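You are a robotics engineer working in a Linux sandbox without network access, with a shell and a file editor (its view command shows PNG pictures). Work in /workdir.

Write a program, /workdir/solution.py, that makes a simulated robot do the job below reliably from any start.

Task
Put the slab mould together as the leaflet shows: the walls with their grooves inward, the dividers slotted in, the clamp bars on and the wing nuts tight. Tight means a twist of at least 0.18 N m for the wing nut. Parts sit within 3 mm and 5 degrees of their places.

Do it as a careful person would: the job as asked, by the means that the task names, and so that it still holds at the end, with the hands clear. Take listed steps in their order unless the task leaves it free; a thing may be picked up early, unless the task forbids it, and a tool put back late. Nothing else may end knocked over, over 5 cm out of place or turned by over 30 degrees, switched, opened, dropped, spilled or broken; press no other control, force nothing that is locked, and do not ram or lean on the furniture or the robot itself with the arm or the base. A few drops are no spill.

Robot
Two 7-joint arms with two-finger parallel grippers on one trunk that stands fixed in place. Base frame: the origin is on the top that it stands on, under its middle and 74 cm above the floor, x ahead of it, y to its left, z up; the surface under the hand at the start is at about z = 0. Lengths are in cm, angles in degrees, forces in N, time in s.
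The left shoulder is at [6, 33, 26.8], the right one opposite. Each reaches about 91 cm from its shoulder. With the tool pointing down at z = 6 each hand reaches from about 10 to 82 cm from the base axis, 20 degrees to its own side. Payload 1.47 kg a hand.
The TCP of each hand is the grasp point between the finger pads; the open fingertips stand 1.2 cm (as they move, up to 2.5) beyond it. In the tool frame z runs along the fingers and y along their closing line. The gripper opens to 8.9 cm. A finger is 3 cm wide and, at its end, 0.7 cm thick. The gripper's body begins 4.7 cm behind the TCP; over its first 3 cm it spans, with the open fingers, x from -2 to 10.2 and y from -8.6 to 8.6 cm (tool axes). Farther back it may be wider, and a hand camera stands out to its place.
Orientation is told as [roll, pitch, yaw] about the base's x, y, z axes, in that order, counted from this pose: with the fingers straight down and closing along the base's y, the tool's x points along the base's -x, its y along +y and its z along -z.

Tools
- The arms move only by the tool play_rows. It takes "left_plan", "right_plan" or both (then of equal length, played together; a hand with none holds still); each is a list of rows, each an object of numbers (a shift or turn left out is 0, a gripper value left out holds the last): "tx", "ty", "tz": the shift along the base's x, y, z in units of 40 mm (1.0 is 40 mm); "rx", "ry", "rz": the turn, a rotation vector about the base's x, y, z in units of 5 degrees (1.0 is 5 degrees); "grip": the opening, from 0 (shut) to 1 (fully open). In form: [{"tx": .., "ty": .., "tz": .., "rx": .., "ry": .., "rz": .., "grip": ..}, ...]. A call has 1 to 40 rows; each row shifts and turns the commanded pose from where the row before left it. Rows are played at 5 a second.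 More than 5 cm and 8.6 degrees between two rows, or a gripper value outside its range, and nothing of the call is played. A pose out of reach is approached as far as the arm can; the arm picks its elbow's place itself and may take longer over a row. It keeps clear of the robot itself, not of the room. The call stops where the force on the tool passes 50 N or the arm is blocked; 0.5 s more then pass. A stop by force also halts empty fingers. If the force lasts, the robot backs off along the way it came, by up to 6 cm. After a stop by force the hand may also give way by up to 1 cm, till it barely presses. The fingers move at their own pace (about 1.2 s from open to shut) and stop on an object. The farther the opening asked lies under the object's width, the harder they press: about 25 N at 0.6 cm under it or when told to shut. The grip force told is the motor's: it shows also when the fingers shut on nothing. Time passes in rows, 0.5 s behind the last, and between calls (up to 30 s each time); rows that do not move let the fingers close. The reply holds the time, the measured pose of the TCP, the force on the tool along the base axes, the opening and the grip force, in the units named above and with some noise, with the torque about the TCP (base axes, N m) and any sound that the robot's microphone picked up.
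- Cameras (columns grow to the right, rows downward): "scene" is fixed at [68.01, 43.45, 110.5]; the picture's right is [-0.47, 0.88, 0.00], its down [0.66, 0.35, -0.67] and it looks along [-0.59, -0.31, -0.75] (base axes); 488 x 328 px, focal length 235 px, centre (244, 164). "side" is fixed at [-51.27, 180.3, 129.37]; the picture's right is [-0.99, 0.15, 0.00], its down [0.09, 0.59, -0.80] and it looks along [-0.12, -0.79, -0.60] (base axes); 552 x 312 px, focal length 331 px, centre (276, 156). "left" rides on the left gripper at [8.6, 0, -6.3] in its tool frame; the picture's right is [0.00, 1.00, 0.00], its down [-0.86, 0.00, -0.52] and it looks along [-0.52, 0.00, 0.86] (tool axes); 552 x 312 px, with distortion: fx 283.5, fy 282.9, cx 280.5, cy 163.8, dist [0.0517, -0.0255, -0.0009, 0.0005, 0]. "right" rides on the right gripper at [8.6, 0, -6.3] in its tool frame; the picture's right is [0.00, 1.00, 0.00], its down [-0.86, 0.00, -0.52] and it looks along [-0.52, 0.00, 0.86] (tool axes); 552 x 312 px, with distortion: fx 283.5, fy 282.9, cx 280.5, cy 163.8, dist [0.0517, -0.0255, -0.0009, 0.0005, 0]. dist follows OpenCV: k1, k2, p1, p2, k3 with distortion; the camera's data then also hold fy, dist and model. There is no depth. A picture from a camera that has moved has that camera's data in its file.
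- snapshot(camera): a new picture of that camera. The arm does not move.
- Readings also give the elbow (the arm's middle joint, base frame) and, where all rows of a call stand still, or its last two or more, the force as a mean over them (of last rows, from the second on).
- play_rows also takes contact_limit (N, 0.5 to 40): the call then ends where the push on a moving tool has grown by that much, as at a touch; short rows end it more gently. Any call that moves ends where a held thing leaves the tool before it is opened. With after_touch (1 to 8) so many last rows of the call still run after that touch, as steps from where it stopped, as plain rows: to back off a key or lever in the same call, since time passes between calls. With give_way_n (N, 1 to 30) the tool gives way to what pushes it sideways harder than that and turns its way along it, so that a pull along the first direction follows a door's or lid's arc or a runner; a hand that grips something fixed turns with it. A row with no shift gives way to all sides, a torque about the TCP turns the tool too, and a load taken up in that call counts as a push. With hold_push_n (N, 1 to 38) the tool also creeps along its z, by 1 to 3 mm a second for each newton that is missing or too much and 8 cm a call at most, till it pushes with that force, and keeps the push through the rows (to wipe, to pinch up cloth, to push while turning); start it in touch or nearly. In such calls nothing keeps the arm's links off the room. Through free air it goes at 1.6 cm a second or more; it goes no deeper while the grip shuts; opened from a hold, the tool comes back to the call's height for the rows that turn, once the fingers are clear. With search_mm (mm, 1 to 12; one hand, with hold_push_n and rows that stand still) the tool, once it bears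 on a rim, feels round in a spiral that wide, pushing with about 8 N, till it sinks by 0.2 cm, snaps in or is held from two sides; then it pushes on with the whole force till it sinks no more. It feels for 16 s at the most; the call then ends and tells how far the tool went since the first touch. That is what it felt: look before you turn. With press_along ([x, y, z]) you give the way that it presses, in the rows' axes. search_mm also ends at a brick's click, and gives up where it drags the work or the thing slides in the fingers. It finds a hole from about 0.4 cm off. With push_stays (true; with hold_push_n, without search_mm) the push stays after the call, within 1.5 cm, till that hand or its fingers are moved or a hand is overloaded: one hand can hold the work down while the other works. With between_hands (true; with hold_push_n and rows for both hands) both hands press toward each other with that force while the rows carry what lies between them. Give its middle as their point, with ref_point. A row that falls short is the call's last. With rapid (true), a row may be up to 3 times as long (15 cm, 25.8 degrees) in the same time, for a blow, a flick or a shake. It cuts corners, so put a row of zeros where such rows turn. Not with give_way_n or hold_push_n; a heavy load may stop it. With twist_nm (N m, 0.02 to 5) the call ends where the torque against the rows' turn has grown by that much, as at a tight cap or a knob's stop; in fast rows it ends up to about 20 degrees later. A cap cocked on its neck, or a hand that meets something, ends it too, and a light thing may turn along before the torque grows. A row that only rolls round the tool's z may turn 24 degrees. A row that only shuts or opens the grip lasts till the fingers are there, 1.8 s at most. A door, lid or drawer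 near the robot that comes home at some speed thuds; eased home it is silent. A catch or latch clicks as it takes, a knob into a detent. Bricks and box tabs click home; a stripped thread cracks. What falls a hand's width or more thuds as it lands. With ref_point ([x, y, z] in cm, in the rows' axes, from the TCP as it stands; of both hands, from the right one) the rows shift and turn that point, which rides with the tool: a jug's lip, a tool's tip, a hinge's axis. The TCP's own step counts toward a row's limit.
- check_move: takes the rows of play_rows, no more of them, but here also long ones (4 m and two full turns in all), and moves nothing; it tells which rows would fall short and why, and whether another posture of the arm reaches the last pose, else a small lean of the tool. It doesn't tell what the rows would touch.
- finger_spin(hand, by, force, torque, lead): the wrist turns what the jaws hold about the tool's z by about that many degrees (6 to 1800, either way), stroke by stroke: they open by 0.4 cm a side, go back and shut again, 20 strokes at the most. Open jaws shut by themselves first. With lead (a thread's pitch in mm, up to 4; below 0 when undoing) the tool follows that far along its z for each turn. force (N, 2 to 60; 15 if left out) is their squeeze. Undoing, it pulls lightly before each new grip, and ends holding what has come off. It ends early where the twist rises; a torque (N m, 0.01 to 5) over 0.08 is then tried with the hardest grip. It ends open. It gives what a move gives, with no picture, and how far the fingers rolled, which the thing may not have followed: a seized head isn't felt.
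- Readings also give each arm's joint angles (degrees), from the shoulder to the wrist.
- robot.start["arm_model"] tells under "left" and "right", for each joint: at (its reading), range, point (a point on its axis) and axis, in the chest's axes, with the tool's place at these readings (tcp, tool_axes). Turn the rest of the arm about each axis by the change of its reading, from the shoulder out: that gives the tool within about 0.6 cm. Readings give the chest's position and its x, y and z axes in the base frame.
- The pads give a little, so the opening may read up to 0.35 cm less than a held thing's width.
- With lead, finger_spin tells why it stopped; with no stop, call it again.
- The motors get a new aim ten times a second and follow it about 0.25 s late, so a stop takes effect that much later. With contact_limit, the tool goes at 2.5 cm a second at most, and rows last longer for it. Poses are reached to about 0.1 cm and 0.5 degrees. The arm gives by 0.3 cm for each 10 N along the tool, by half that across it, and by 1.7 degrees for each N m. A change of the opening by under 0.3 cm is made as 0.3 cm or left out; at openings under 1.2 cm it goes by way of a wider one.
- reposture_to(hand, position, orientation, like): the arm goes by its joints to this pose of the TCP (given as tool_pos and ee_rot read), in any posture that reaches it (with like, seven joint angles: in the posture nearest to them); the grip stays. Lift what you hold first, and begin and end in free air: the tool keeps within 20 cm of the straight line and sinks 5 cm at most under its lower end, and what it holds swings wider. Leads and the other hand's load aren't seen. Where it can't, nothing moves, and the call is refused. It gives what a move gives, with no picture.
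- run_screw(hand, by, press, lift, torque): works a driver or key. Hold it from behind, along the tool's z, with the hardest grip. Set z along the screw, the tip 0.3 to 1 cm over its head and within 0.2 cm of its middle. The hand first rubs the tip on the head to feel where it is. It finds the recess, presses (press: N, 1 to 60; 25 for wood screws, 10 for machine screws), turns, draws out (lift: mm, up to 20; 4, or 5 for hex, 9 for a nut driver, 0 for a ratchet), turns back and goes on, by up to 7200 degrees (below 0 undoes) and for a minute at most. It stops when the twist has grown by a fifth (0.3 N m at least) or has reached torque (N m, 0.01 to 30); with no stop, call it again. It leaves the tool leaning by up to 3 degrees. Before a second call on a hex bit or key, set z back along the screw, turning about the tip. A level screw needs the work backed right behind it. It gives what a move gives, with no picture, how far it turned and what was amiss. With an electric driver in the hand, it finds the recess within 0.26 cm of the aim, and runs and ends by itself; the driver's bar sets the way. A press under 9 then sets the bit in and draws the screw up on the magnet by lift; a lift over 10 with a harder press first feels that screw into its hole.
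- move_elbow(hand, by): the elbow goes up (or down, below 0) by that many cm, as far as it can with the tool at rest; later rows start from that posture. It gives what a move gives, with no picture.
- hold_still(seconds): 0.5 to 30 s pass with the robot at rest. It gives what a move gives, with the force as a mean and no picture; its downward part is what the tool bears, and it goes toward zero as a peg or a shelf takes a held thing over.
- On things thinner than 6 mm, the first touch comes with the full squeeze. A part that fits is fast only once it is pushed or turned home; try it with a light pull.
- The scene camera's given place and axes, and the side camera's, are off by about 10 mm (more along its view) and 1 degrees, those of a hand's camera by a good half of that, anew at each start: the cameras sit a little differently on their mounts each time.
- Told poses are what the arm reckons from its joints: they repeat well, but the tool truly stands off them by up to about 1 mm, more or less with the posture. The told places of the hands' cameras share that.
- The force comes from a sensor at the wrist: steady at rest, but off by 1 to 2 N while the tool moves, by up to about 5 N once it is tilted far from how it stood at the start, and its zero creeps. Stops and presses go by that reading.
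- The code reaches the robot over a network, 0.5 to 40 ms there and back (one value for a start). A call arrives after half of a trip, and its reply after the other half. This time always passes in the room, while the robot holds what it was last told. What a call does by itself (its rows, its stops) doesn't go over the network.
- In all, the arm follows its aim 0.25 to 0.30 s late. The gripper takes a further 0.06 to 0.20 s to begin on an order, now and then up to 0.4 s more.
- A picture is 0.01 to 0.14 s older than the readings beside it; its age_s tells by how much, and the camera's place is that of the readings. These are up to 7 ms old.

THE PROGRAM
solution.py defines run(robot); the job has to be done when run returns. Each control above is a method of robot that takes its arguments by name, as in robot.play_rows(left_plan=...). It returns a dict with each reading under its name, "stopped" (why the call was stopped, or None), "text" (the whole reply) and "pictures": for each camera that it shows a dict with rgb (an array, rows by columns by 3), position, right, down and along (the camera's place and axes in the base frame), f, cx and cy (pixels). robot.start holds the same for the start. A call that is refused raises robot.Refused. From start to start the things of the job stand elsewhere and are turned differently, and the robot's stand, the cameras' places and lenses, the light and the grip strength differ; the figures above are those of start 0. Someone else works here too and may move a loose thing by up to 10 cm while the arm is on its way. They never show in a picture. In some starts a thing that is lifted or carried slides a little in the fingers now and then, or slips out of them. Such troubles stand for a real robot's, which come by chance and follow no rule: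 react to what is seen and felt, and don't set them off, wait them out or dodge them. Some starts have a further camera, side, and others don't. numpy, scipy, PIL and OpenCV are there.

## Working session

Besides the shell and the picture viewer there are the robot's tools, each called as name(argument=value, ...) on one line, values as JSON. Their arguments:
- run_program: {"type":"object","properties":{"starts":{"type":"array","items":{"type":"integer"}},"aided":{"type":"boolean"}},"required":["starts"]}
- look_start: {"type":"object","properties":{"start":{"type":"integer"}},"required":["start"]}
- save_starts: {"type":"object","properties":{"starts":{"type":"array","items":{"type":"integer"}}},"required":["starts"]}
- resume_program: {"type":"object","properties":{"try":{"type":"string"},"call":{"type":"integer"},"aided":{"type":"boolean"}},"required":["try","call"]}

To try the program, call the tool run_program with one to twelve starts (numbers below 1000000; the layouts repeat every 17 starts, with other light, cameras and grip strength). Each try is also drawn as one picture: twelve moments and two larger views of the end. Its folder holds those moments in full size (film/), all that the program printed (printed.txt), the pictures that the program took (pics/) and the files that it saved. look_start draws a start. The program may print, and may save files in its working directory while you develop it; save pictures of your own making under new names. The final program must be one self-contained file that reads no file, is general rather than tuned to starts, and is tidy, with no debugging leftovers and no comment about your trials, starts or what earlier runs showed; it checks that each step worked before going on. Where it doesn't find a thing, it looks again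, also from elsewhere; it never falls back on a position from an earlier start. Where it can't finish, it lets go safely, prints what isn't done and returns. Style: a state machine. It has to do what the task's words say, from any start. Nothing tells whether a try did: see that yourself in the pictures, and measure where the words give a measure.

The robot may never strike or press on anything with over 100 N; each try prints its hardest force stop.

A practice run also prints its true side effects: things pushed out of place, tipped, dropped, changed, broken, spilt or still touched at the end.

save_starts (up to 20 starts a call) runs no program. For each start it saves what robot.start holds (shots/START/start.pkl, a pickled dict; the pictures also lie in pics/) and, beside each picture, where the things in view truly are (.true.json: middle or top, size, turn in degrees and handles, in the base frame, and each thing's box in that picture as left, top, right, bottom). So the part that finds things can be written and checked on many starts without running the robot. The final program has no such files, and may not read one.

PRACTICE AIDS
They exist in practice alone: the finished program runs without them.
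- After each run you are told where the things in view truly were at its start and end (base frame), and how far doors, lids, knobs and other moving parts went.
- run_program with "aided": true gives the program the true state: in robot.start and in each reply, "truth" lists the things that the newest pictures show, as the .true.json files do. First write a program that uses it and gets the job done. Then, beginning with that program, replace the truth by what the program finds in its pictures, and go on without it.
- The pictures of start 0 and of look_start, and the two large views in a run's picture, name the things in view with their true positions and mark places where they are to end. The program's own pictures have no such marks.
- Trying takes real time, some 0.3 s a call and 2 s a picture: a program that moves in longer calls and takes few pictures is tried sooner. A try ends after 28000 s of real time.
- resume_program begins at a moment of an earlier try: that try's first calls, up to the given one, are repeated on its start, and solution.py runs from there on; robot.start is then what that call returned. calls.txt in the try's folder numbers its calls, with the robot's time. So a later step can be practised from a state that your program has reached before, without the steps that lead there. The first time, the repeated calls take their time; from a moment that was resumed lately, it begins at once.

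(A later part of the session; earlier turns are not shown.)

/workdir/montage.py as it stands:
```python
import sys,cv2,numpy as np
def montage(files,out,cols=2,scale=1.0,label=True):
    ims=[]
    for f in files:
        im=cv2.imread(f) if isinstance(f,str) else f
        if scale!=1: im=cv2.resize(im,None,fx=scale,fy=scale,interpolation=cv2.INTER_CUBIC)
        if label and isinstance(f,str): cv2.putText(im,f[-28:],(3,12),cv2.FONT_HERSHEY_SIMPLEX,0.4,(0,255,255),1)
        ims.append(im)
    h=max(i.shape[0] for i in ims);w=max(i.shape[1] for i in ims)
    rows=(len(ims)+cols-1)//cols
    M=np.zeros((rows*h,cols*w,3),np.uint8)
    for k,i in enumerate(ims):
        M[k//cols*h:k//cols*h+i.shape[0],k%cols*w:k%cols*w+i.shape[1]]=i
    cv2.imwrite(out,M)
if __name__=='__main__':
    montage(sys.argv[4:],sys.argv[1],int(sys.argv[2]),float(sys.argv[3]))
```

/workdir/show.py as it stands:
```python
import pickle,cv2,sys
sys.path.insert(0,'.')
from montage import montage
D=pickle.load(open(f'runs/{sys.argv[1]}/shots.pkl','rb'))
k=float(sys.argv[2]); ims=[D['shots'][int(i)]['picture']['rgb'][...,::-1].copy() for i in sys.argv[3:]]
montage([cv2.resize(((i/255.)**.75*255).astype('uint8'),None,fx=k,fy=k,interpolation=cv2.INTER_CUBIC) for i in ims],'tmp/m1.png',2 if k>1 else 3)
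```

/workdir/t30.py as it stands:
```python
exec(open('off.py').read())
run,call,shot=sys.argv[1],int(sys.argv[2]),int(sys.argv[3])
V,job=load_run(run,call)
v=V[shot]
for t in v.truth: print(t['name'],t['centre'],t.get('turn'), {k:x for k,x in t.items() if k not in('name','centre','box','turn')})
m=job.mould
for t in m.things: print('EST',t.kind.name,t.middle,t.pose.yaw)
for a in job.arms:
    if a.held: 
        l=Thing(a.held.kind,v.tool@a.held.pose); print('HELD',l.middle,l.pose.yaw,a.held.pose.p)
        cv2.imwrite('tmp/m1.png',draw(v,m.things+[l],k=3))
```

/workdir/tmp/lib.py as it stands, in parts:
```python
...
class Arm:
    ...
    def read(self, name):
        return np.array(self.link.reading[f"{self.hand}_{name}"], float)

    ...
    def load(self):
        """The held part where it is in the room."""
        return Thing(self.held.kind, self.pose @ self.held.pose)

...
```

View /workdir/tmp/m1.png

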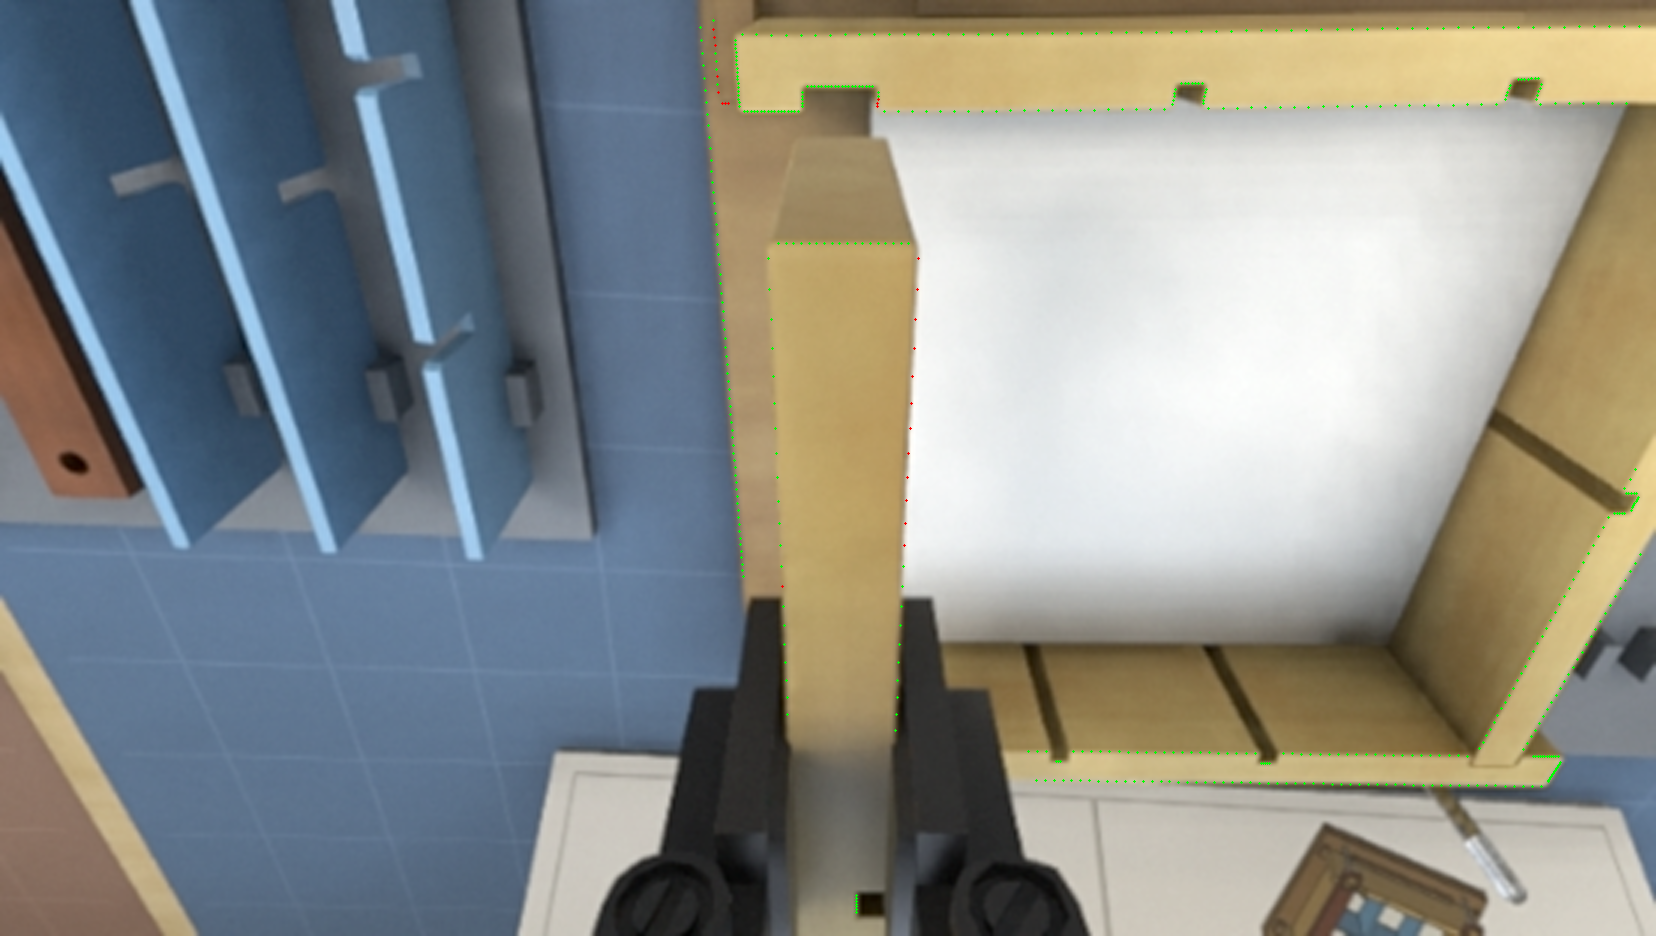

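```bash
cd /workdir && cat > t31.py <<'E'
exec(open('off.py').read())
run,name=sys.argv[1],sys.argv[2]
D=pickle.load(open(f'runs/{run}/shots.pkl','rb'))
for i in range(int(sys.argv[3]),min(int(sys.argv[4]),len(D['shots']))):
    s=D['shots'][i]; r=s['reading']; h=s['hand']; p=np.array(r[h+'_tool_pos'])
    ts=[t for t in r.get('truth',[]) if t['name']==name]
    t=min(ts,key=lambda t:np.linalg.norm(np.array(t['centre'])-p),default=None)
    print(i,s['tag'],h,p,r[h+'_ee_rot'],'w',r[h+'_gripper_width'],'gf',r[h+'_grasp_force'],t and (np.array(t['centre'])-p,t['yaw'],t['tilt'],t['foot_top_z']))
E
python t31.py 028_start18 "short wall" 39 54; python t31.py 028_start25 "short wall" 36 50; grep -c . runs/028_start18/calls.txt; sed -n 252,262p runs/028_start18/calls.txt | cut -c1-250
```

```text
39 line_up right [ 54.59 -28.23  16.38] [-0.4, -0.1, -132.0] w 1.19 gf 27.9 (array([-0.99, -1.17, -2.08]), -132.0, 1, [11.8, 16.9])
40 line_up right [ 54.67 -28.11  12.  ] [0.0, -0.1, -132.0] w 1.19 gf 27.7 (array([-0.97, -1.19, -2.1 ]), -132.0, 0, [7.4, 12.5])
41 line_up right [ 54.67 -28.06  11.99] [0.1, -0.1, -132.3] w 1.19 gf 27.7 (array([-0.97, -1.14, -2.09]), -132.0, 1, [7.3, 12.5])
42 let_go right [ 54.76 -28.09  13.64] [0.0, 0.0, -132.4] w 8.88 gf 0.0 (array([-1.06, -1.11, -9.14]), -132.0, 0, [2.0, 7.0])
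43 hover right [40.54 -8.93 12.41] [0.8, 0.3, -134.9] w 2.71 gf 0.1 (array([-0.94, -1.07, -9.11]), -135.0, 0, [0.8, 5.8])
44 line_up right [ 65.95 -42.35  16.54] [-0.1, -0.2, 47.7] w 1.19 gf 27.9 (array([ 0.95,  0.95, -2.14]), 48.0, 0, [11.9, 16.9])
45 line_up right [ 66.01 -42.32  16.54] [0.1, -0.1, 47.7] w 1.19 gf 27.9 (array([ 0.99,  1.02, -2.04]), 48.0, 3, [11.5, 17.5])
46 line_up right [ 66.05 -42.28  16.54] [0.1, -0.1, 48.1] w 1.19 gf 27.5 (array([ 0.95,  0.98, -2.04]), 48.0, 4, [11.5, 17.6])
47 line_up right [ 66.06 -42.22  16.52] [-0.2, -0.1, 48.2] w 1.19 gf 27.7 (array([ 0.94,  1.02, -2.02]), 48.0, 4, [11.4, 17.6])
48 line_up right [ 66.15 -42.18  16.55] [-0.2, -0.1, 47.6] w 1.19 gf 28.2 (array([ 0.95,  0.98, -2.05]), 48.0, 4, [11.4, 17.6])
49 line_up right [ 66.16 -42.14  16.44] [-0.1, 0.1, 48.2] w 1.19 gf 27.9 (array([ 0.94,  1.04, -2.04]), 48.0, 4, [11.4, 17.5])
50 line_up right [ 66.12 -42.14  16.45] [-0.2, -0.2, 48.4] w 1.19 gf 28.0 (array([ 0.98,  1.04, -1.95]), 48.0, 4, [11.3, 17.6])
51 line_up right [ 66.15 -42.16  16.5 ] [-0.2, -0.2, 47.8] w 1.19 gf 28.2 (array([ 0.95,  0.96, -2.  ]), 48.0, 4, [11.4, 17.6])
52 line_up right [ 66.06 -42.17  16.45] [-0.2, -0.2, 47.8] w 1.19 gf 28.3 (array([ 0.94,  0.97, -1.95]), 48.0, 4, [11.3, 17.6])
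36 let_go right [ 38.17 -11.94  13.83] [0.1, -0.4, -89.4] w 8.87 gf 0.2 (array([ -3.37,  25.94, -10.53]), -176.0, 0, [0.8, 5.8])
37 hover right [37.03  4.32 12.53] [1.3, -0.3, -175.9] w 2.72 gf 0.1 (array([-2.23,  9.68, -9.23]), -176.0, 0, [0.8, 5.8])
38 line_up right [ 20.42 -12.06  16.71] [-0.1, -0.2, -89.4] w 1.21 gf 20.8 (array([ 14.38,  26.06, -13.41]), -176.0, 0, [0.8, 5.8])
39 line_up right [ 20.64 -12.22   8.08] [-0.1, 0.7, -89.3] w 1.21 gf 21.0 (array([14.16, 26.22, -4.78]), -176.0, 0, [0.8, 5.8])
40 line_up right [ 20.6  -12.23   8.06] [0.0, 0.7, -89.3] w 1.21 gf 20.9 (array([14.2 , 26.23, -4.76]), -176.0, 0, [0.8, 5.8])
41 let_go right [ 20.56 -12.14  13.7 ] [0.4, 0.0, -89.9] w 8.87 gf 0.0 (array([ 14.24,  26.14, -10.4 ]), -176.0, 0, [0.8, 5.8])
42 hover right [36.26 14.21 12.58] [0.8, -0.1, -175.9] w 2.69 gf 0.1 (array([-1.46, -0.21, -9.28]), -176.0, 0, [0.8, 5.8])
43 line_up right [30.79 -4.6  16.71] [0.0, 0.3, -179.0] w 1.21 gf 21.2 (array([-1.39,  0.  , -2.31]), -179.0, 0, [11.9, 17.0])
44 line_up right [30.81 -4.64 16.68] [0.0, -0.1, -179.0] w 1.21 gf 20.8 (array([-1.31, -0.06, -2.28]), -179.0, 6, [11.0, 17.7])
45 line_up right [30.75 -4.68 16.56] [0.0, -0.1, -179.6] w 1.21 gf 20.6 (array([-1.35, -0.02, -2.36]), -180.0, 7, [10.8, 17.7])
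46 line_up right [30.7  -4.58 16.59] [0.1, 0.1, -179.1] w 1.21 gf 21.1 (array([-1.4 , -0.02, -2.39]), -179.0, 7, [10.7, 17.7])
47 line_up right [30.73 -4.56 16.63] [0.0, 0.2, -179.1] w 1.21 gf 21.1 (array([-1.33, -0.04, -2.33]), -179.0, 7, [10.8, 17.8])
48 line_up right [30.78 -4.58 16.59] [0.1, -0.2, -179.7] w 1.21 gf 20.6 (array([-1.38, -0.02, -2.29]), -180.0, 7, [10.8, 17.7])
49 line_up right [30.81 -4.58 16.6 ] [0.0, 0.0, -179.6] w 1.21 gf 21.0 (array([-1.41, -0.02, -2.3 ]), -180.0, 7, [10.7, 17.8])
326
252 464.9 s play_rows
253 470.6 s play_rows
254 472.2 s play_rows
255 472.2 s snapshot
256 473.9 s play_rows
257 478.7 s play_rows
258 479.8 s play_rows
259 480.8 s play_rows
260 484.0 s play_rows
261 485.0 s play_rows
262 485.0 s snapshot
```

```bash
cd /workdir && cat > t32.py <<'E'
exec(open('off.py').read())
run,name=sys.argv[1],sys.argv[2]
D=pickle.load(open(f'runs/{run}/shots.pkl','rb'))
for i in range(int(sys.argv[3]),min(int(sys.argv[4]),len(D['shots']))):
    s=D['shots'][i]; r=s['reading']
    print(i,s['tag'],[(t['centre'],t['yaw'],t['tilt'],t['foot_top_z']) for t in r.get('truth',[]) if t['name'] in name.split(',')])
E
python t32.py 028_start18 "long wall" 42 50;  python t32.py 028_start25 "long wall" 41 47; python t32.py 028_start22 "long wall" 42 50; python show.py 028_start25 2 43 44 45 46
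```

```text
42 let_go [([66.2, -28.8, 4.5], 138.0, 0, [2.0, 7.0]), ([54.3, -41.8, 4.5], -42.0, 0, [2.0, 7.0])]
43 hover [([66.2, -28.8, 4.5], 138.0, 0, [2.0, 7.0]), ([54.3, -41.8, 4.5], -42.0, 0, [2.0, 7.0])]
44 line_up [([66.2, -28.8, 4.5], 138.0, 0, [2.0, 7.0]), ([54.3, -41.8, 4.5], -42.0, 0, [2.0, 7.0])]
45 line_up [([66.2, -28.8, 4.5], 138.0, 0, [2.0, 7.0]), ([54.3, -41.8, 4.5], -43.0, 0, [2.0, 7.0])]
46 line_up [([66.2, -28.8, 4.5], 138.0, 0, [2.0, 7.0]), ([54.3, -41.8, 4.5], -43.0, 0, [2.0, 7.0])]
47 line_up [([66.2, -28.8, 4.5], 138.0, 0, [2.0, 7.0]), ([54.3, -41.8, 4.5], -43.0, 0, [2.0, 7.0])]
48 line_up [([66.2, -28.8, 4.5], 138.0, 0, [2.0, 7.0]), ([54.3, -41.8, 4.5], -43.0, 0, [2.0, 7.0])]
49 line_up [([66.2, -28.8, 4.5], 138.0, 0, [2.0, 7.0]), ([54.3, -41.8, 4.5], -43.0, 0, [2.0, 7.0])]
41 let_go [([38.3, -13.5, 4.5], 91.0, 0, [2.0, 7.0]), ([20.7, -13.7, 4.5], -90.0, 0, [2.0, 7.0])]
42 hover [([38.3, -13.5, 4.5], 91.0, 0, [2.0, 7.0]), ([20.7, -13.7, 4.5], -90.0, 0, [2.0, 7.0])]
43 line_up [([38.3, -13.5, 4.5], 91.0, 0, [2.0, 7.0]), ([20.7, -13.7, 4.5], -90.0, 0, [2.0, 7.0])]
44 line_up [([38.3, -13.5, 4.5], 91.0, 0, [2.0, 7.0]), ([20.7, -13.7, 4.5], -89.0, 0, [2.0, 7.0])]
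45 line_up [([38.3, -13.5, 4.5], 91.0, 0, [2.0, 7.0]), ([20.7, -13.7, 4.5], -89.0, 0, [2.0, 7.0])]
46 line_up [([38.3, -13.5, 4.5], 91.0, 0, [2.0, 7.0]), ([20.7, -13.7, 4.5], -89.0, 0, [2.0, 7.0])]
42 hover [([40.4, -13.8, 4.5], 91.0, 0, [2.0, 7.0]), ([22.8, -14.2, 4.5], -89.0, 0, [2.0, 7.0])]
43 line_up [([40.4, -13.8, 4.5], 91.0, 0, [2.0, 7.0]), ([22.8, -14.2, 4.5], -89.0, 0, [2.0, 7.0])]
44 line_up [([40.4, -13.8, 4.5], 91.0, 0, [2.0, 7.0]), ([22.8, -14.2, 4.5], -89.0, 0, [2.0, 7.0])]
45 line_up [([40.4, -13.8, 4.5], 91.0, 0, [2.0, 7.0]), ([22.8, -14.2, 4.5], -89.0, 0, [2.0, 7.0])]
46 let_go [([40.4, -13.8, 4.5], 91.0, 0, [2.0, 7.0]), ([22.8, -14.2, 4.5], -89.0, 0, [2.0, 7.0])]
47 hover [([40.4, -13.8, 4.5], 91.0, 0, [2.0, 7.0]), ([22.8, -14.2, 4.5], -89.0, 0, [2.0, 7.0])]
48 line_up [([40.4, -13.8, 4.5], 91.0, 0, [2.0, 7.0]), ([22.8, -14.2, 4.5], -89.0, 0, [2.0, 7.0])]
49 line_up [([40.3, -13.8, 4.5], 91.0, 0, [2.0, 7.0]), ([22.8, -14.2, 4.5], -89.0, 0, [2.0, 7.0])]
```

View /workdir/tmp/m1.png

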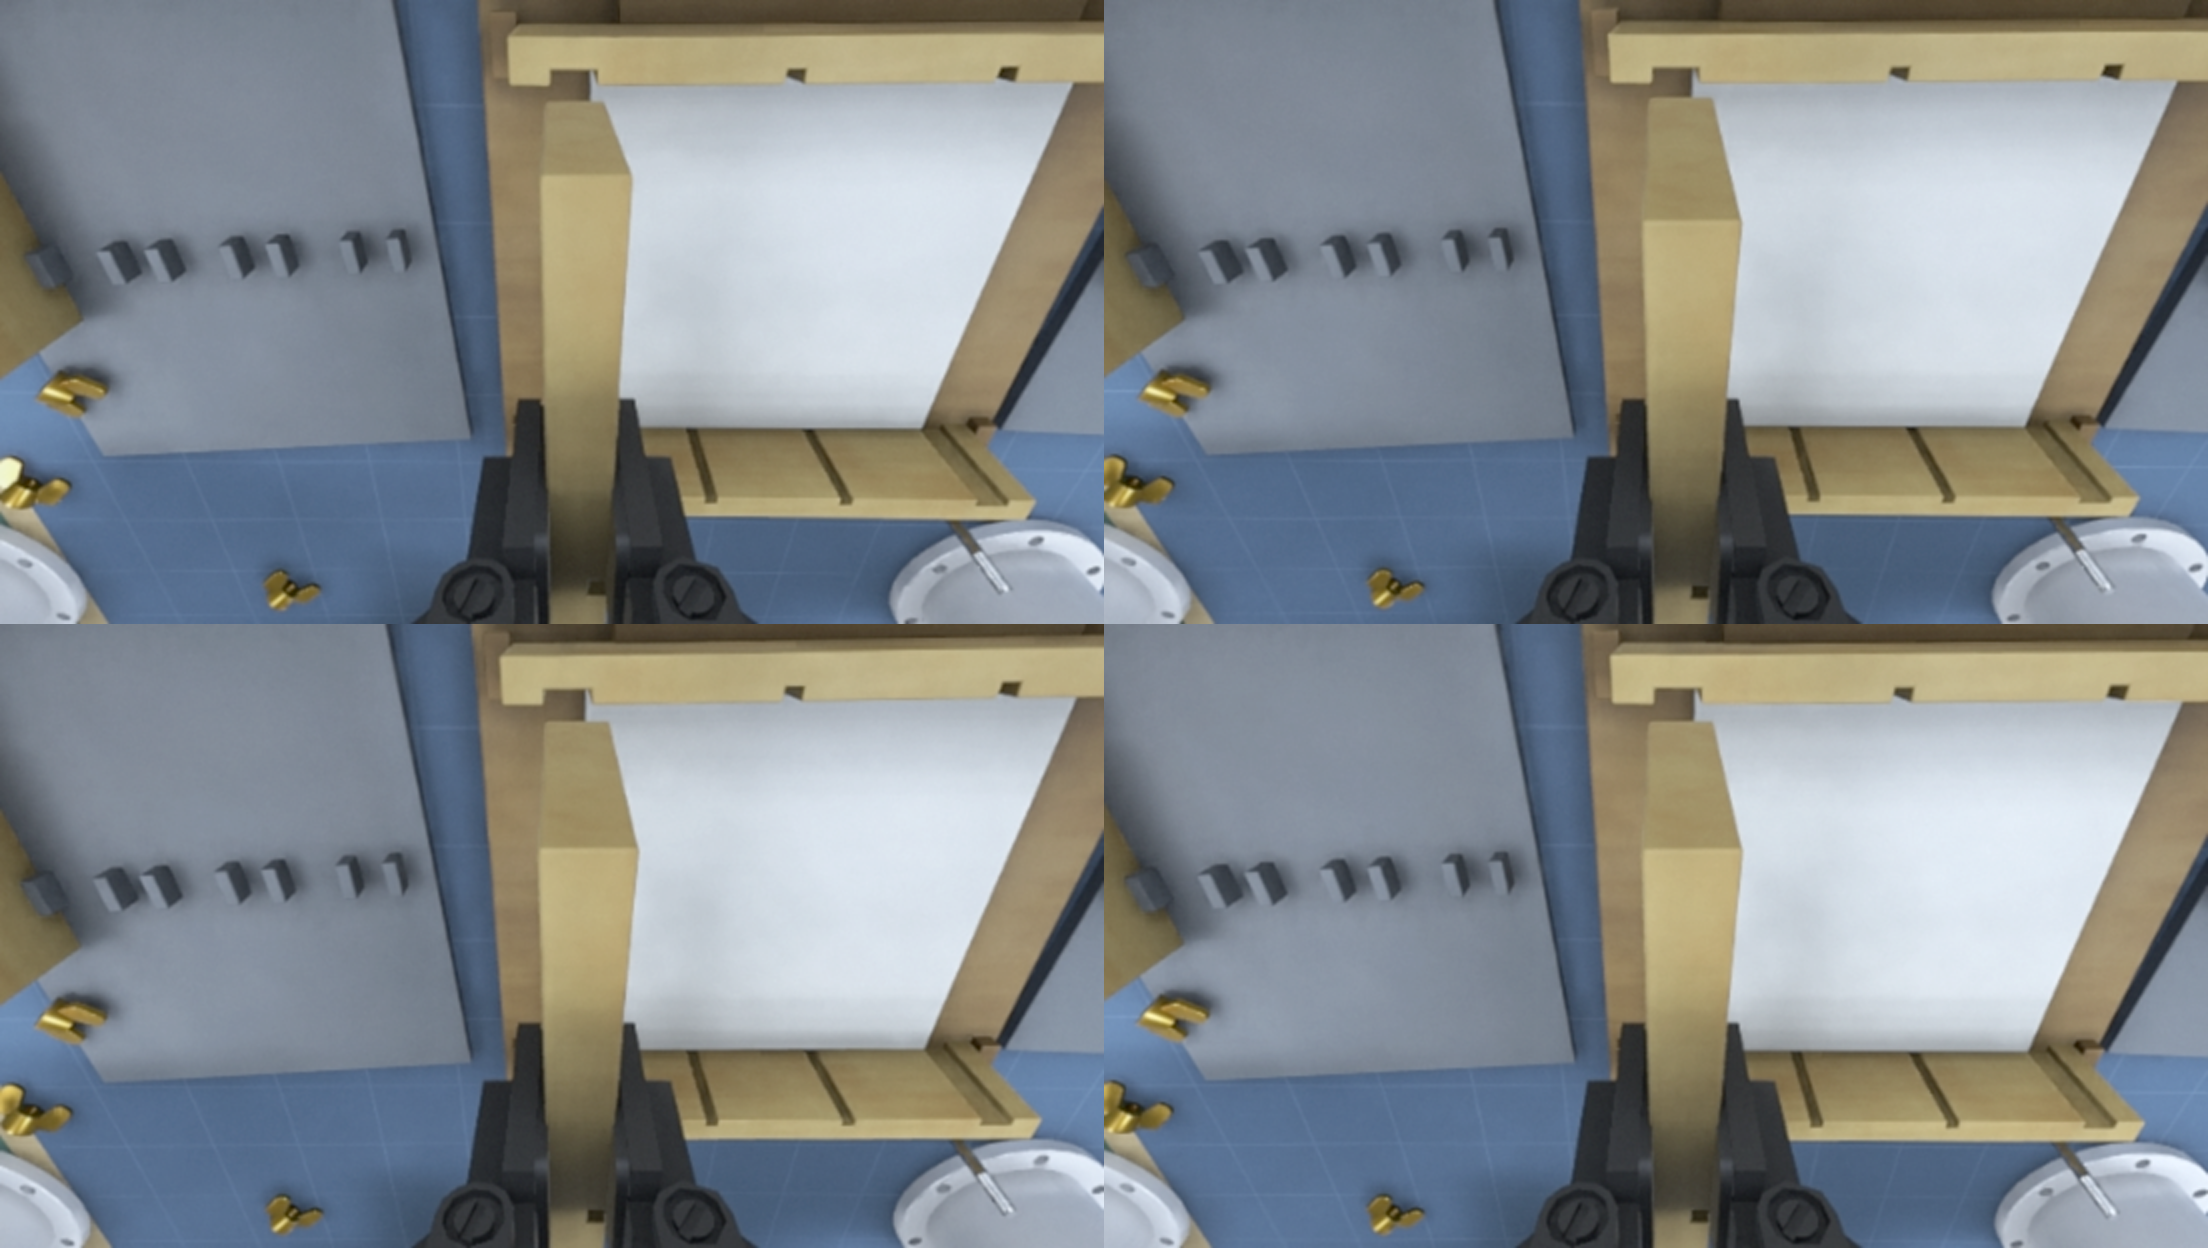

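```bash
cd /workdir && grep -n -E "^==|TROUBLE" runs/028_start33/out.txt | awk '/TROUBLE/{print prev; print} {prev=$0}' | cut -c1-150 | head -30; grep -n "plan clamp" runs/028_start33/out.txt | cut -c1-400
```

```text
261:== seat call 384 real 760 clock 712.5 shot 61
291:   TROUBLE the one-slot divider did not go in
466:== seat call 811 real 1472 clock 1339.0 shot 83
489:   TROUBLE the clamp bar did not go in
505:== seat call 911 real 1588 clock 1459.3 shot 86
528:   TROUBLE the clamp bar did not go in
544:== seat call 997 real 1697 clock 1554.8 shot 89
567:   TROUBLE the clamp bar did not go in
583:== seat call 1086 real 1804 clock 1663.8 shot 92
606:   TROUBLE the clamp bar did not go in
622:== seat call 1176 real 1911 clock 1774.4 shot 95
645:   TROUBLE the clamp bar did not go in
661:== seat call 1256 real 2002 clock 1874.4 shot 98
684:   TROUBLE the clamp bar did not go in
700:== seat call 1343 real 2109 clock 1991.8 shot 101
723:   TROUBLE the clamp bar did not go in
739:== seat call 1424 real 2210 clock 2100.5 shot 104
762:   TROUBLE the clamp bar did not go in
778:== seat call 1498 real 2303 clock 2199.8 shot 107
801:   TROUBLE the clamp bar did not go in
390:  plan clamp bar [ 34.054 -62.408   1.37 ] [('right', array([ 4.6  , -0.   ,  2.724]), array([ 0.,  0., -1.]), np.float64(0.6), array([9., 0., 7.]), 180)] [] None
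429:  plan clamp bar [ 43.496 -69.741   1.391] [('right', array([-3.5  ,  0.525,  3.147]), array([ 0.   , -0.208, -0.978]), np.float64(5.7), None, 0), ('left', array([ 3.5  , -1.625,  0.6  ]), array([ 0.,  1., -0.]), 0.0, None, 0), ('right', array([-4.6  ,  0.   ,  2.724]), array([ 0.,  0., -1.]), np.float64(0.6), array([-9.,  0.,  7.]), 0)] [array([40.15 , -3.264,  9.198]), array([39.62, -3.28,  
```

```bash
cd /workdir && sed -n 252,300p runs/028_start33/out.txt | sed -e 's/array//g; s/np.float64//g; s/  */ /g' | grep -v singles | cut -c1-170; echo ......; sed -n 425,504p runs/028_start33/out.txt | sed -e 's/array//g; s/np.float64//g; s/  */ /g' | grep -v singles | cut -c1-170; python t31.py 028_start33 "clamp bar" 72 92
```

```text
 rest True -0.039 (([-0.1, 0.2, 1. ]), ([-0.06, -0.12, -0.04]))
 refit q 0.81 0.86 [32. 5.] [-0.278 0.055 0. -0. -0. -0.109] [0.006 0.011 0. 0. 0. 0.156]
 mould q 0.87 n 548 [ 0.027 -0.006 0.008 -0.214 -0.057 0.06 ] [0.003 0.005 0.003 0.031 0.03 0.018]
 line up (([ 0.261, -0.025, 0.028]), ([0.008, 0.2 , 0.134]))
 refit q 0.86 0.86 [32. 5.] [ 0.035 -0.017 0. -0. -0. 0.013] [0.006 0.01 0. 0. 0. 0.156]
 mould q 0.91 n 576 [-0.012 -0.001 -0.012 -0.149 -0.051 -0.044] [0.003 0.005 0.003 0.03 0.033 0.021]
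 line up (([-0.058, -0.008, -0.082]), ([-0. , 0. , 0.003]))
== seat call 384 real 760 clock 712.5 shot 61
 peck (0, 0, 0) [-0.012 -0.003 4.672] -0.0
 at -0.17 [0.054 0.03 4.228]
 peck (0, 0.06, 0) [-0.025 0.067 4.682] -0.0
 at -0.16 [0.014 0.088 4.242]
 peck (0, -0.06, 0) [-0.029 -0.064 4.672] -0.0
 at -0.18 [-0.029 -0.074 4.222]
 peck (0.07, 0, 0) [0.098 0.002 4.692] -0.0
 at -0.19 [0.118 0.003 4.212]
 peck (-0.07, 0, 0) [-0.071 -0.015 4.752] -0.0
 at -0.2 [-0.081 -0.016 4.202]
 peck (0, 0, 0.4) [0.006 0.019 4.662] 0.4
 at -0.2 [-0.006 0.008 4.198]
 peck (0, 0, -0.4) [ 0.013 -0.01 4.653] -0.2
 at -0.22 [ 0.034 -0.029 4.183]
 peck (0.06, 0.1, 0) [0.062 0.091 4.697] -0.0
 at -0.14 [0.09 0.092 4.262]
 peck (-0.06, -0.1, 0) [-0.058 -0.087 4.702] -0.1
 at -0.2 [-0.001 -0.085 4.198]
 peck (-0.12, 0.05, 0) [-0.117 0.06 4.668] -0.0
 at -0.39 [-0.148 0.079 4.008]
 pressed [0. 0.] 2.5 [([-0.695, -0.129, 0.2 ]), ([ 0.032, -0.059, -0.02 ])]
 pressed [0.09 0. ] 2.52 [([-0.803, 0.067, -0.2 ]), ([-0.006, -0.09 , -0.03 ])]
 pressed [-0.09 0. ] 2.49 [([-0.5 , -0.021, 0.1 ]), ([ 0.022, -0.039, -0.03 ])]
 pressed [0.17 0. ] 2.53 [([-0.591, -0.225, 0. ]), ([ 0.043, -0.068, -0.03 ])]
 pressed [-0.17 0. ] 0.7 [([-0.308, 0.187, -0.6 ]), ([-0.008, -0.06 , -0.02 ])]
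 pressed [0. 0.09] 0.68 [([-1.486, -0.362, -0.7 ]), ([ 0.042, -0.038, -0.04 ])]
 pressed [ 0. -0.09] 0.66 [([-3.206, 0.068, 0.9 ]), ([ 0.015, 0.131, -0.02 ])]
 peck (0.12, -0.05, 0) [ 0.141 -0.074 4.702] -0.0
 at -0.12 [ 0.157 -0.053 4.278]
 TROUBLE the one-slot divider did not go in
== regroup call 522 real 971 clock 889.2 shot 61
 reposture left [-64.5 -32. -14.9 126.7 -7.9 84.7 8.3]
== carry call 524 real 976 clock 893.6 shot 61
== line_up call 524 real 976 clock 893.6 shot 61
 refit q 0.78 0.86 [32. 5.] [-0.014 -0.017 0. -0. -0. -0.112] [0.006 0.01 0. 0. 0. 0.137]
 mould q 0.86 n 1059 [-0.025 0.062 -0.048 0.062 -0.013 0.001] [0.003 0.004 0.004 0.023 0.025 0.015]
 rest True -0.072 (([-3.4, 0. , 1.1]), ([ 0.03, -0.1 , -0.03]))
 refit q 0.85 0.86 [34. 5.] [ 0.076 0.028 0. -0. -0. 0.154] [0.006 0.009 0. 0. 0. 0.144]
......
 one-slot divider [-0.062 0.003 0. ] -0.35
 clamp bar [ 0.058 -0.061 0. ] 0.09

== choose call 737 real 1337 clock 1198.4 shot 75
 plan clamp bar [ 43.496 -69.741 1.391] [('right', ([-3.5 , 0.525, 3.147]), ([ 0. , -0.208, -0.978]), (5.7), None, 0), ('left', ([ 3.5 , -1.625, 0.6 ]), ([ 0., 1., -0.]),
== hover call 737 real 1341 clock 1198.4 shot 75
 refit q 0.92 0.84 [129. 17.] [-0.096 -0.005 -0.029 0. -0. 0.1 ] [0.006 0.008 0.026 0. 0. 0.039]
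 relocated [ 43.399 -69.743 1.362] [-0.097 -0.002 -0.029] [ 0. -0. 0.1]
== pick_up call 741 real 1349 clock 1211.1 shot 76
 down True (([0.006, 0.103, 0.155]), ([-0.033, 0.038, -0.152]))
 gripped 2.29 2.2 (([-0.064, 0.093, 0.055]), ([-0.033, 0.038, -0.152]))
== carry call 747 real 1357 clock 1220.7 shot 76
== hand_over call 747 real 1357 clock 1220.7 shot 76
 reposture left [-67.7 -22. 19.2 121.4 32.2 87.7 52.9]
 reposture left [-28.2 -19. 20.9 125.9 52.6 81.9 121.6]
 refit q 0.74 0.71 [137. 19.] [ 0.031 -0.046 -0.035 -1.191 -0.997 -0.072] [0.004 0.007 0.016 0.954 0.048 0.072]
 reach (0, 0) (([0.06 , 0.017, 0.035]), ([0.04 , 0.085, 0.152]))
 taken 1.18 (([-0.1, 1.4, 0. ]), ([-0.22, 0.03, 0.03]))
 reposture right [ -6.8 -26.7 -23.4 127.2 14.8 69.4 7.9]
 reposture right [-59.7 -31. -14.2 126.5 -3.7 82.7 6.9]
== carry call 771 real 1406 clock 1273.3 shot 78
== hand_over call 771 real 1406 clock 1273.3 shot 78
 reposture right [-34.5 -28.3 25.1 132.9 57.8 72.1 -8.9]
 refit q 0.06 0.50 [118. 0.] [-0.002 0.029 -0.073 0.167 -0.253 -1.033] [0.3 0.06 0.022 1.898 0.099 0.649]
 reach (0, 0) (([-0.005, -0.016, -0.015]), ([-0.327, -0.069, -0.052]))
 taken 2.18 (([-0.4, -2.1, -0.5]), ([ 0.15, -0.04, -0.04]))
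 reposture left [-24.7 -35.3 -34.7 124. -12.5 85.6 36.9]
== carry call 791 real 1442 clock 1312.6 shot 80
== line_up call 791 real 1442 clock 1312.6 shot 80
 refit q 0.61 0.76 [56. 19.] [ 0.023 -0.029 0. -0. 0. 0.023] [0.003 0.009 0. 0. 0. 0.121]
 mould q 0.73 n 575 [-0.102 -0.134 0.12 -0.478 0.193 -0.043] [0.009 0.007 0.008 0.041 0.044 0.032]
 rest True 0.029 (([-0.4, -0.2, 0.4]), ([ 0.05, 0.05, -0.02]))
 refit q 0.81 0.76 [56. 19.] [-0.069 -0.045 -0. -0. -0. -0.042] [0.003 0.008 0. 0. 0. 0.09 ]
 mould q 0.86 n 473 [ 0.012 -0.005 0.08 -0.348 0.11 0.013] [0.007 0.004 0.005 0.034 0.042 0.028]
 line up (([-0.073, -0.031, -0.01 ]), ([-0.008, -0.2 , 0.031]))
 refit q 0.80 0.76 [56. 19.] [-0.008 -0.004 -0. 0. 0. -0.009] [0.003 0.007 0. 0. 0. 0.08 ]
 mould q 0.88 n 529 [-0.007 0.008 0.083 -0.164 0.095 -0.005] [0.008 0.004 0.005 0.032 0.043 0.026]
 line up (([-0.001, -0.012, -0.007]), ([ 0.104, 0.096, -0.067]))
== seat call 811 real 1472 clock 1339.0 shot 83
 peck (0, 0, 0) [ 0.004 -0.01 2.725] -0.03
 at 0.01 [-0.016 -0.02 2.405]
 peck (0, 0.06, 0) [0.002 0.036 2.709] -0.03
 at 0.03 [-0.002 0.015 2.427]
 peck (0, -0.06, 0) [ 0.005 -0.045 2.695] -0.03
 at 0.02 [ 0.026 -0.064 2.415]
 peck (0.07, 0, 0) [0.083 0.019 2.675] -0.03
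 at 0.02 [0.093 0.009 2.415]
 peck (-0.07, 0, 0) [-0.067 0.002 2.695] -0.03
 at 0.02 [-0.078 0.032 2.415]
 peck (0, 0, 0.4) [-0.005 0.017 2.675] 0.37
 at 0.01 [0.015 0.017 2.405]
 peck (0, 0, -0.4) [0.01 0.028 2.691] -0.43
 at 0.02 [-0.015 0.023 2.423]
 peck (0.06, 0.1, 0) [0.034 0.107 2.707] -0.03
 at -0.0 [0.069 0.108 2.395]
 peck (-0.06, -0.1, 0) [-0.038 -0.086 2.667] -0.03
 at -0.0 [-0.038 -0.086 2.397]
 peck (-0.12, 0.05, 0) [-0.103 0.051 2.667] -0.03
 at 0.01 [-0.133 0.03 2.407]
 peck (0.12, -0.05, 0) [ 0.112 -0.07 2.687] -0.03
 at -0.06 [ 0.142 -0.069 2.337]
 TROUBLE the clamp bar did not go in
== regroup call 887 real 1560 clock 1430.5 shot 83
== carry call 888 real 1562 clock 1433.2 shot 83
== line_up call 888 real 1562 clock 1433.2 shot 83
 refit q 0.84 0.76 [56. 19.] [-0.009 0.049 -0. 0. -0. 0.161] [0.003 0.007 0. 0. 0. 0.078]
 mould q 0.88 n 655 [-0.028 0.04 0.089 -0.013 0.184 0.061] [0.007 0.004 0.006 0.03 0.038 0.025]
 rest True -0.009 (([-1.1, -0.3, -0.1]), ([ 0.04, -0.16, -0.03]))
 refit q 0.81 0.76 [56. 19.] [ 0.009 -0.038 -0. -0. -0. -0.139] [0.003 0.008 0. 0. 0. 0.091]
 mould q 0.87 n 530 [ 0.035 -0.019 0.057 -0.094 0.064 -0.01 ] [0.007 0.004 0.005 0.031 0.042 0.026]
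 line up (([ 0.026, -0.019, -0.001]), ([-0. , 0. , 0.122]))
 refit q 0.80 0.76 [56. 19.] [ 0.047 0.002 -0. 0. -0. -0.146] [0.003 0.009 0. 0. 0. 0.094]
 mould q 0.85 n 529 [-0.014 0.024 0.047 -0.053 0.044 -0.003] [0.007 0.004 0.005 0.031 0.042 0.026]
 line up (([ 0.048, -0.003, 0.018]), ([-0. , 0. , 0.061]))
72 line_up right [ 38.5  -23.38  12.57] [0.0, 0.1, 177.4] w 2.18 gf 23.3 (array([-4.8 ,  0.28, -2.07]), 177.0, 1, [9.9, 11.2])
73 line_up right [ 38.58 -23.39  12.63] [0.0, 0.3, 177.6] w 2.18 gf 24.2 (array([-4.78,  0.29, -2.13]), 178.0, 1, [9.9, 11.2])
74 let_go right [ 38.51 -23.38  16.59] [0.0, 0.0, 177.6] w 8.88 gf 0.0 (array([-4.61,  0.28, -8.99]), 178.0, 0, [7.0, 8.2])
75 hover right [ 39.96 -67.8   10.78] [-11.2, 0.3, -1.5] w 3.18 gf 0.2 (array([ 3.44, -1.9 , -9.38]), 178.0, 0, [0.8, 2.0])
76 hand_over right [43.15 -5.92 11.62] [-39.1, 0.3, 168.8] w 2.29 gf 24.1 (array([-3.15,  2.12, -1.92]), -11.0, 28, [8.6, 10.8])
77 hand_over left [37.94  3.59 15.08] [-50.8, -0.3, -11.0] w 2.74 gf 0.1 (array([ 2.06, -7.39, -5.38]), -11.0, 28, [8.6, 10.8])
78 hand_over left [36.41 -1.69 10.79] [-45.0, 0.0, -14.4] w 1.18 gf 23.5 (array([ 3.09, -2.01, -1.19]), -14.0, 45, [8.4, 10.8])
79 hand_over right [ 42.43 -11.07  16.14] [-44.8, 0.0, 165.7] w 3.74 gf 0.0 (array([-2.93,  7.37, -6.54]), -14.0, 45, [8.4, 10.8])
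80 line_up right [ 37.72 -41.37  14.5 ] [-0.1, 0.0, 177.7] w 2.18 gf 23.9 (array([-4.62,  0.27, -2.4 ]), -2.0, 2, [11.0, 13.2])
81 line_up right [ 37.97 -41.39  12.71] [0.0, -0.3, 177.6] w 2.18 gf 23.6 (array([-4.67,  0.29, -2.21]), -2.0, 0, [9.9, 11.2])
82 line_up right [ 37.88 -41.44  12.71] [0.1, 0.0, 177.7] w 2.18 gf 23.8 (array([-4.58,  0.24, -2.21]), -2.0, 0, [9.9, 11.2])
83 line_up right [ 37.84 -41.49  14.7 ] [0.0, -0.1, 177.6] w 2.18 gf 24.0 (array([-4.54,  0.29, -2.2 ]), -2.0, 0, [11.9, 13.1])
84 line_up right [ 37.84 -41.41  12.67] [0.0, -0.1, 177.5] w 2.18 gf 23.9 (array([-4.64,  0.31, -2.17]), -2.0, 0, [9.9, 11.1])
85 line_up right [ 37.84 -41.44  12.64] [0.0, -0.1, 177.7] w 2.18 gf 24.3 (array([-4.64,  0.24, -2.34]), -2.0, 1, [9.4, 11.2])
86 line_up right [ 37.88 -41.43  14.62] [0.0, -0.3, 177.8] w 2.18 gf 24.1 (array([-4.58,  0.23, -2.32]), -2.0, 0, [11.6, 12.9])
87 line_up right [ 37.81 -41.43  12.97] [0.0, 0.1, 177.6] w 2.18 gf 24.0 (array([-4.61,  0.23, -2.37]), -2.0, 0, [9.9, 11.2])
88 line_up right [ 37.87 -41.42  12.9 ] [0.0, -0.2, 177.7] w 2.18 gf 24.0 (array([-4.57,  0.22, -2.4 ]), -2.0, 0, [9.9, 11.2])
89 line_up right [ 37.84 -41.37  14.85] [0.1, -0.1, 177.6] w 2.18 gf 24.0 (array([-4.64,  0.27, -2.35]), -2.0, 0, [11.9, 13.1])
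90 line_up right [ 37.9  -41.46  12.88] [0.0, -0.5, 177.8] w 2.18 gf 23.9 (array([-4.6 ,  0.26, -2.38]), -2.0, 0, [9.9, 11.2])
91 line_up right [ 37.91 -41.47  12.88] [0.0, -0.1, 177.6] w 2.18 gf 23.5 (array([-4.61,  0.27, -2.38]), -2.0, 0, [9.9, 11.1])
```

```bash
cd /workdir && python t30.py 028_start33 811 82 | grep -E "EST|HELD|base|wall|divider|bar" | cut -c1-150; grep -E "eyes|calibrate" runs/028_start33/out.txt | cut -c1-330
```

```text
slab mould base [33.4, -32.1, 4.7] None {'size': [24.4, 24.8, 9.4], 'yaw': -92.0, 'tilt': 0, 'foot_top_z': [0.0, 9.4]}
long wall [42.2, -32.6, 4.5] None {'size': [21.6, 1.2, 5.0], 'yaw': 88.0, 'tilt': 0, 'foot_top_z': [2.0, 7.0]}
short wall [33.1, -41.2, 4.5] None {'size': [17.1, 1.2, 5.0], 'yaw': -2.0, 'tilt': 0, 'foot_top_z': [2.0, 7.0]}
one-slot divider [33.3, -35.1, 4.8] None {'size': [17.1, 0.4, 4.4], 'yaw': 177.0, 'tilt': 0, 'foot_top_z': [2.6, 7.0]}
clamp bar [33.9, -23.1, 7.6] None {'size': [24.4, 2.2, 1.2], 'yaw': 178.0, 'tilt': 0, 'foot_top_z': [7.0, 8.2]}
long wall [24.6, -31.8, 4.5] None {'size': [21.6, 1.2, 5.0], 'yaw': -92.0, 'tilt': 0, 'foot_top_z': [2.0, 7.0]}
short wall [33.7, -23.2, 4.5] None {'size': [17.1, 1.2, 5.0], 'yaw': 178.0, 'tilt': 0, 'foot_top_z': [2.0, 7.0]}
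one-slot divider [33.5, -29.4, 4.8] None {'size': [17.1, 0.4, 4.4], 'yaw': 178.0, 'tilt': 0, 'foot_top_z': [2.6, 7.0]}
clamp bar [33.3, -41.2, 10.5] None {'size': [24.4, 2.2, 1.2], 'yaw': -2.0, 'tilt': 0, 'foot_top_z': [9.9, 11.2]}
two-slot divider [33.5, -32.2, 4.8] None {'size': [17.5, 0.4, 4.4], 'yaw': 88.0, 'tilt': 0, 'foot_top_z': [2.6, 7.0]}
EST base [ 33.717 -32.192   1.031] 87.60469229156175
EST long wall [ 24.817 -31.927   4.531] -92.38580227114963
EST long wall [ 42.375 -32.671   4.531] 87.61002334824613
EST short wall [ 34.036 -23.259   4.531] 177.977712203404
EST short wall [ 33.274 -41.298   4.531] -2.564071449877302
EST two-slot divider [ 33.722 -32.205   4.831] -92.06692657527302
EST one-slot divider [ 33.735 -29.502   4.831] -2.3889222838900093
EST one-slot divider [ 33.493 -35.156   4.831] -2.6086875425495095
EST clamp bar [ 33.996 -23.149   7.631] -2.363307848270537
HELD [ 33.346 -41.181  10.53 ] 177.67204588787547 [-4.54  -0.081  2.78 ]
== calibrate call 25 real 34 clock 31.8 shot 10
  calibrate [np.float64(0.2895206611570248), np.float64(0.9289546967330028)] [ 33.501 -32.171  -0.023] 87.68060636270137 [array([ 0.273,  0.021, -0.002, -0.11 , -0.158, -0.635]), array([-0.308, -0.991,  0.073,  0.443, -0.557,  0.044])]
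  eyes [array([ 0.265,  0.028,  0.025, -0.085, -0.146, -0.591]), array([-0.278, -0.945,  0.096,  0.542, -0.637,  0.191])] [np.float64(0.92), np.float64(0.98), np.float64(0.97), np.float64(0.96), np.float64(0.99), np.float64(0.93), np.float64(0.99), np.float64(0.98), np.float64(0.99), np.float64(0.98)] base [ 33.505 -32.173  -0.0
```

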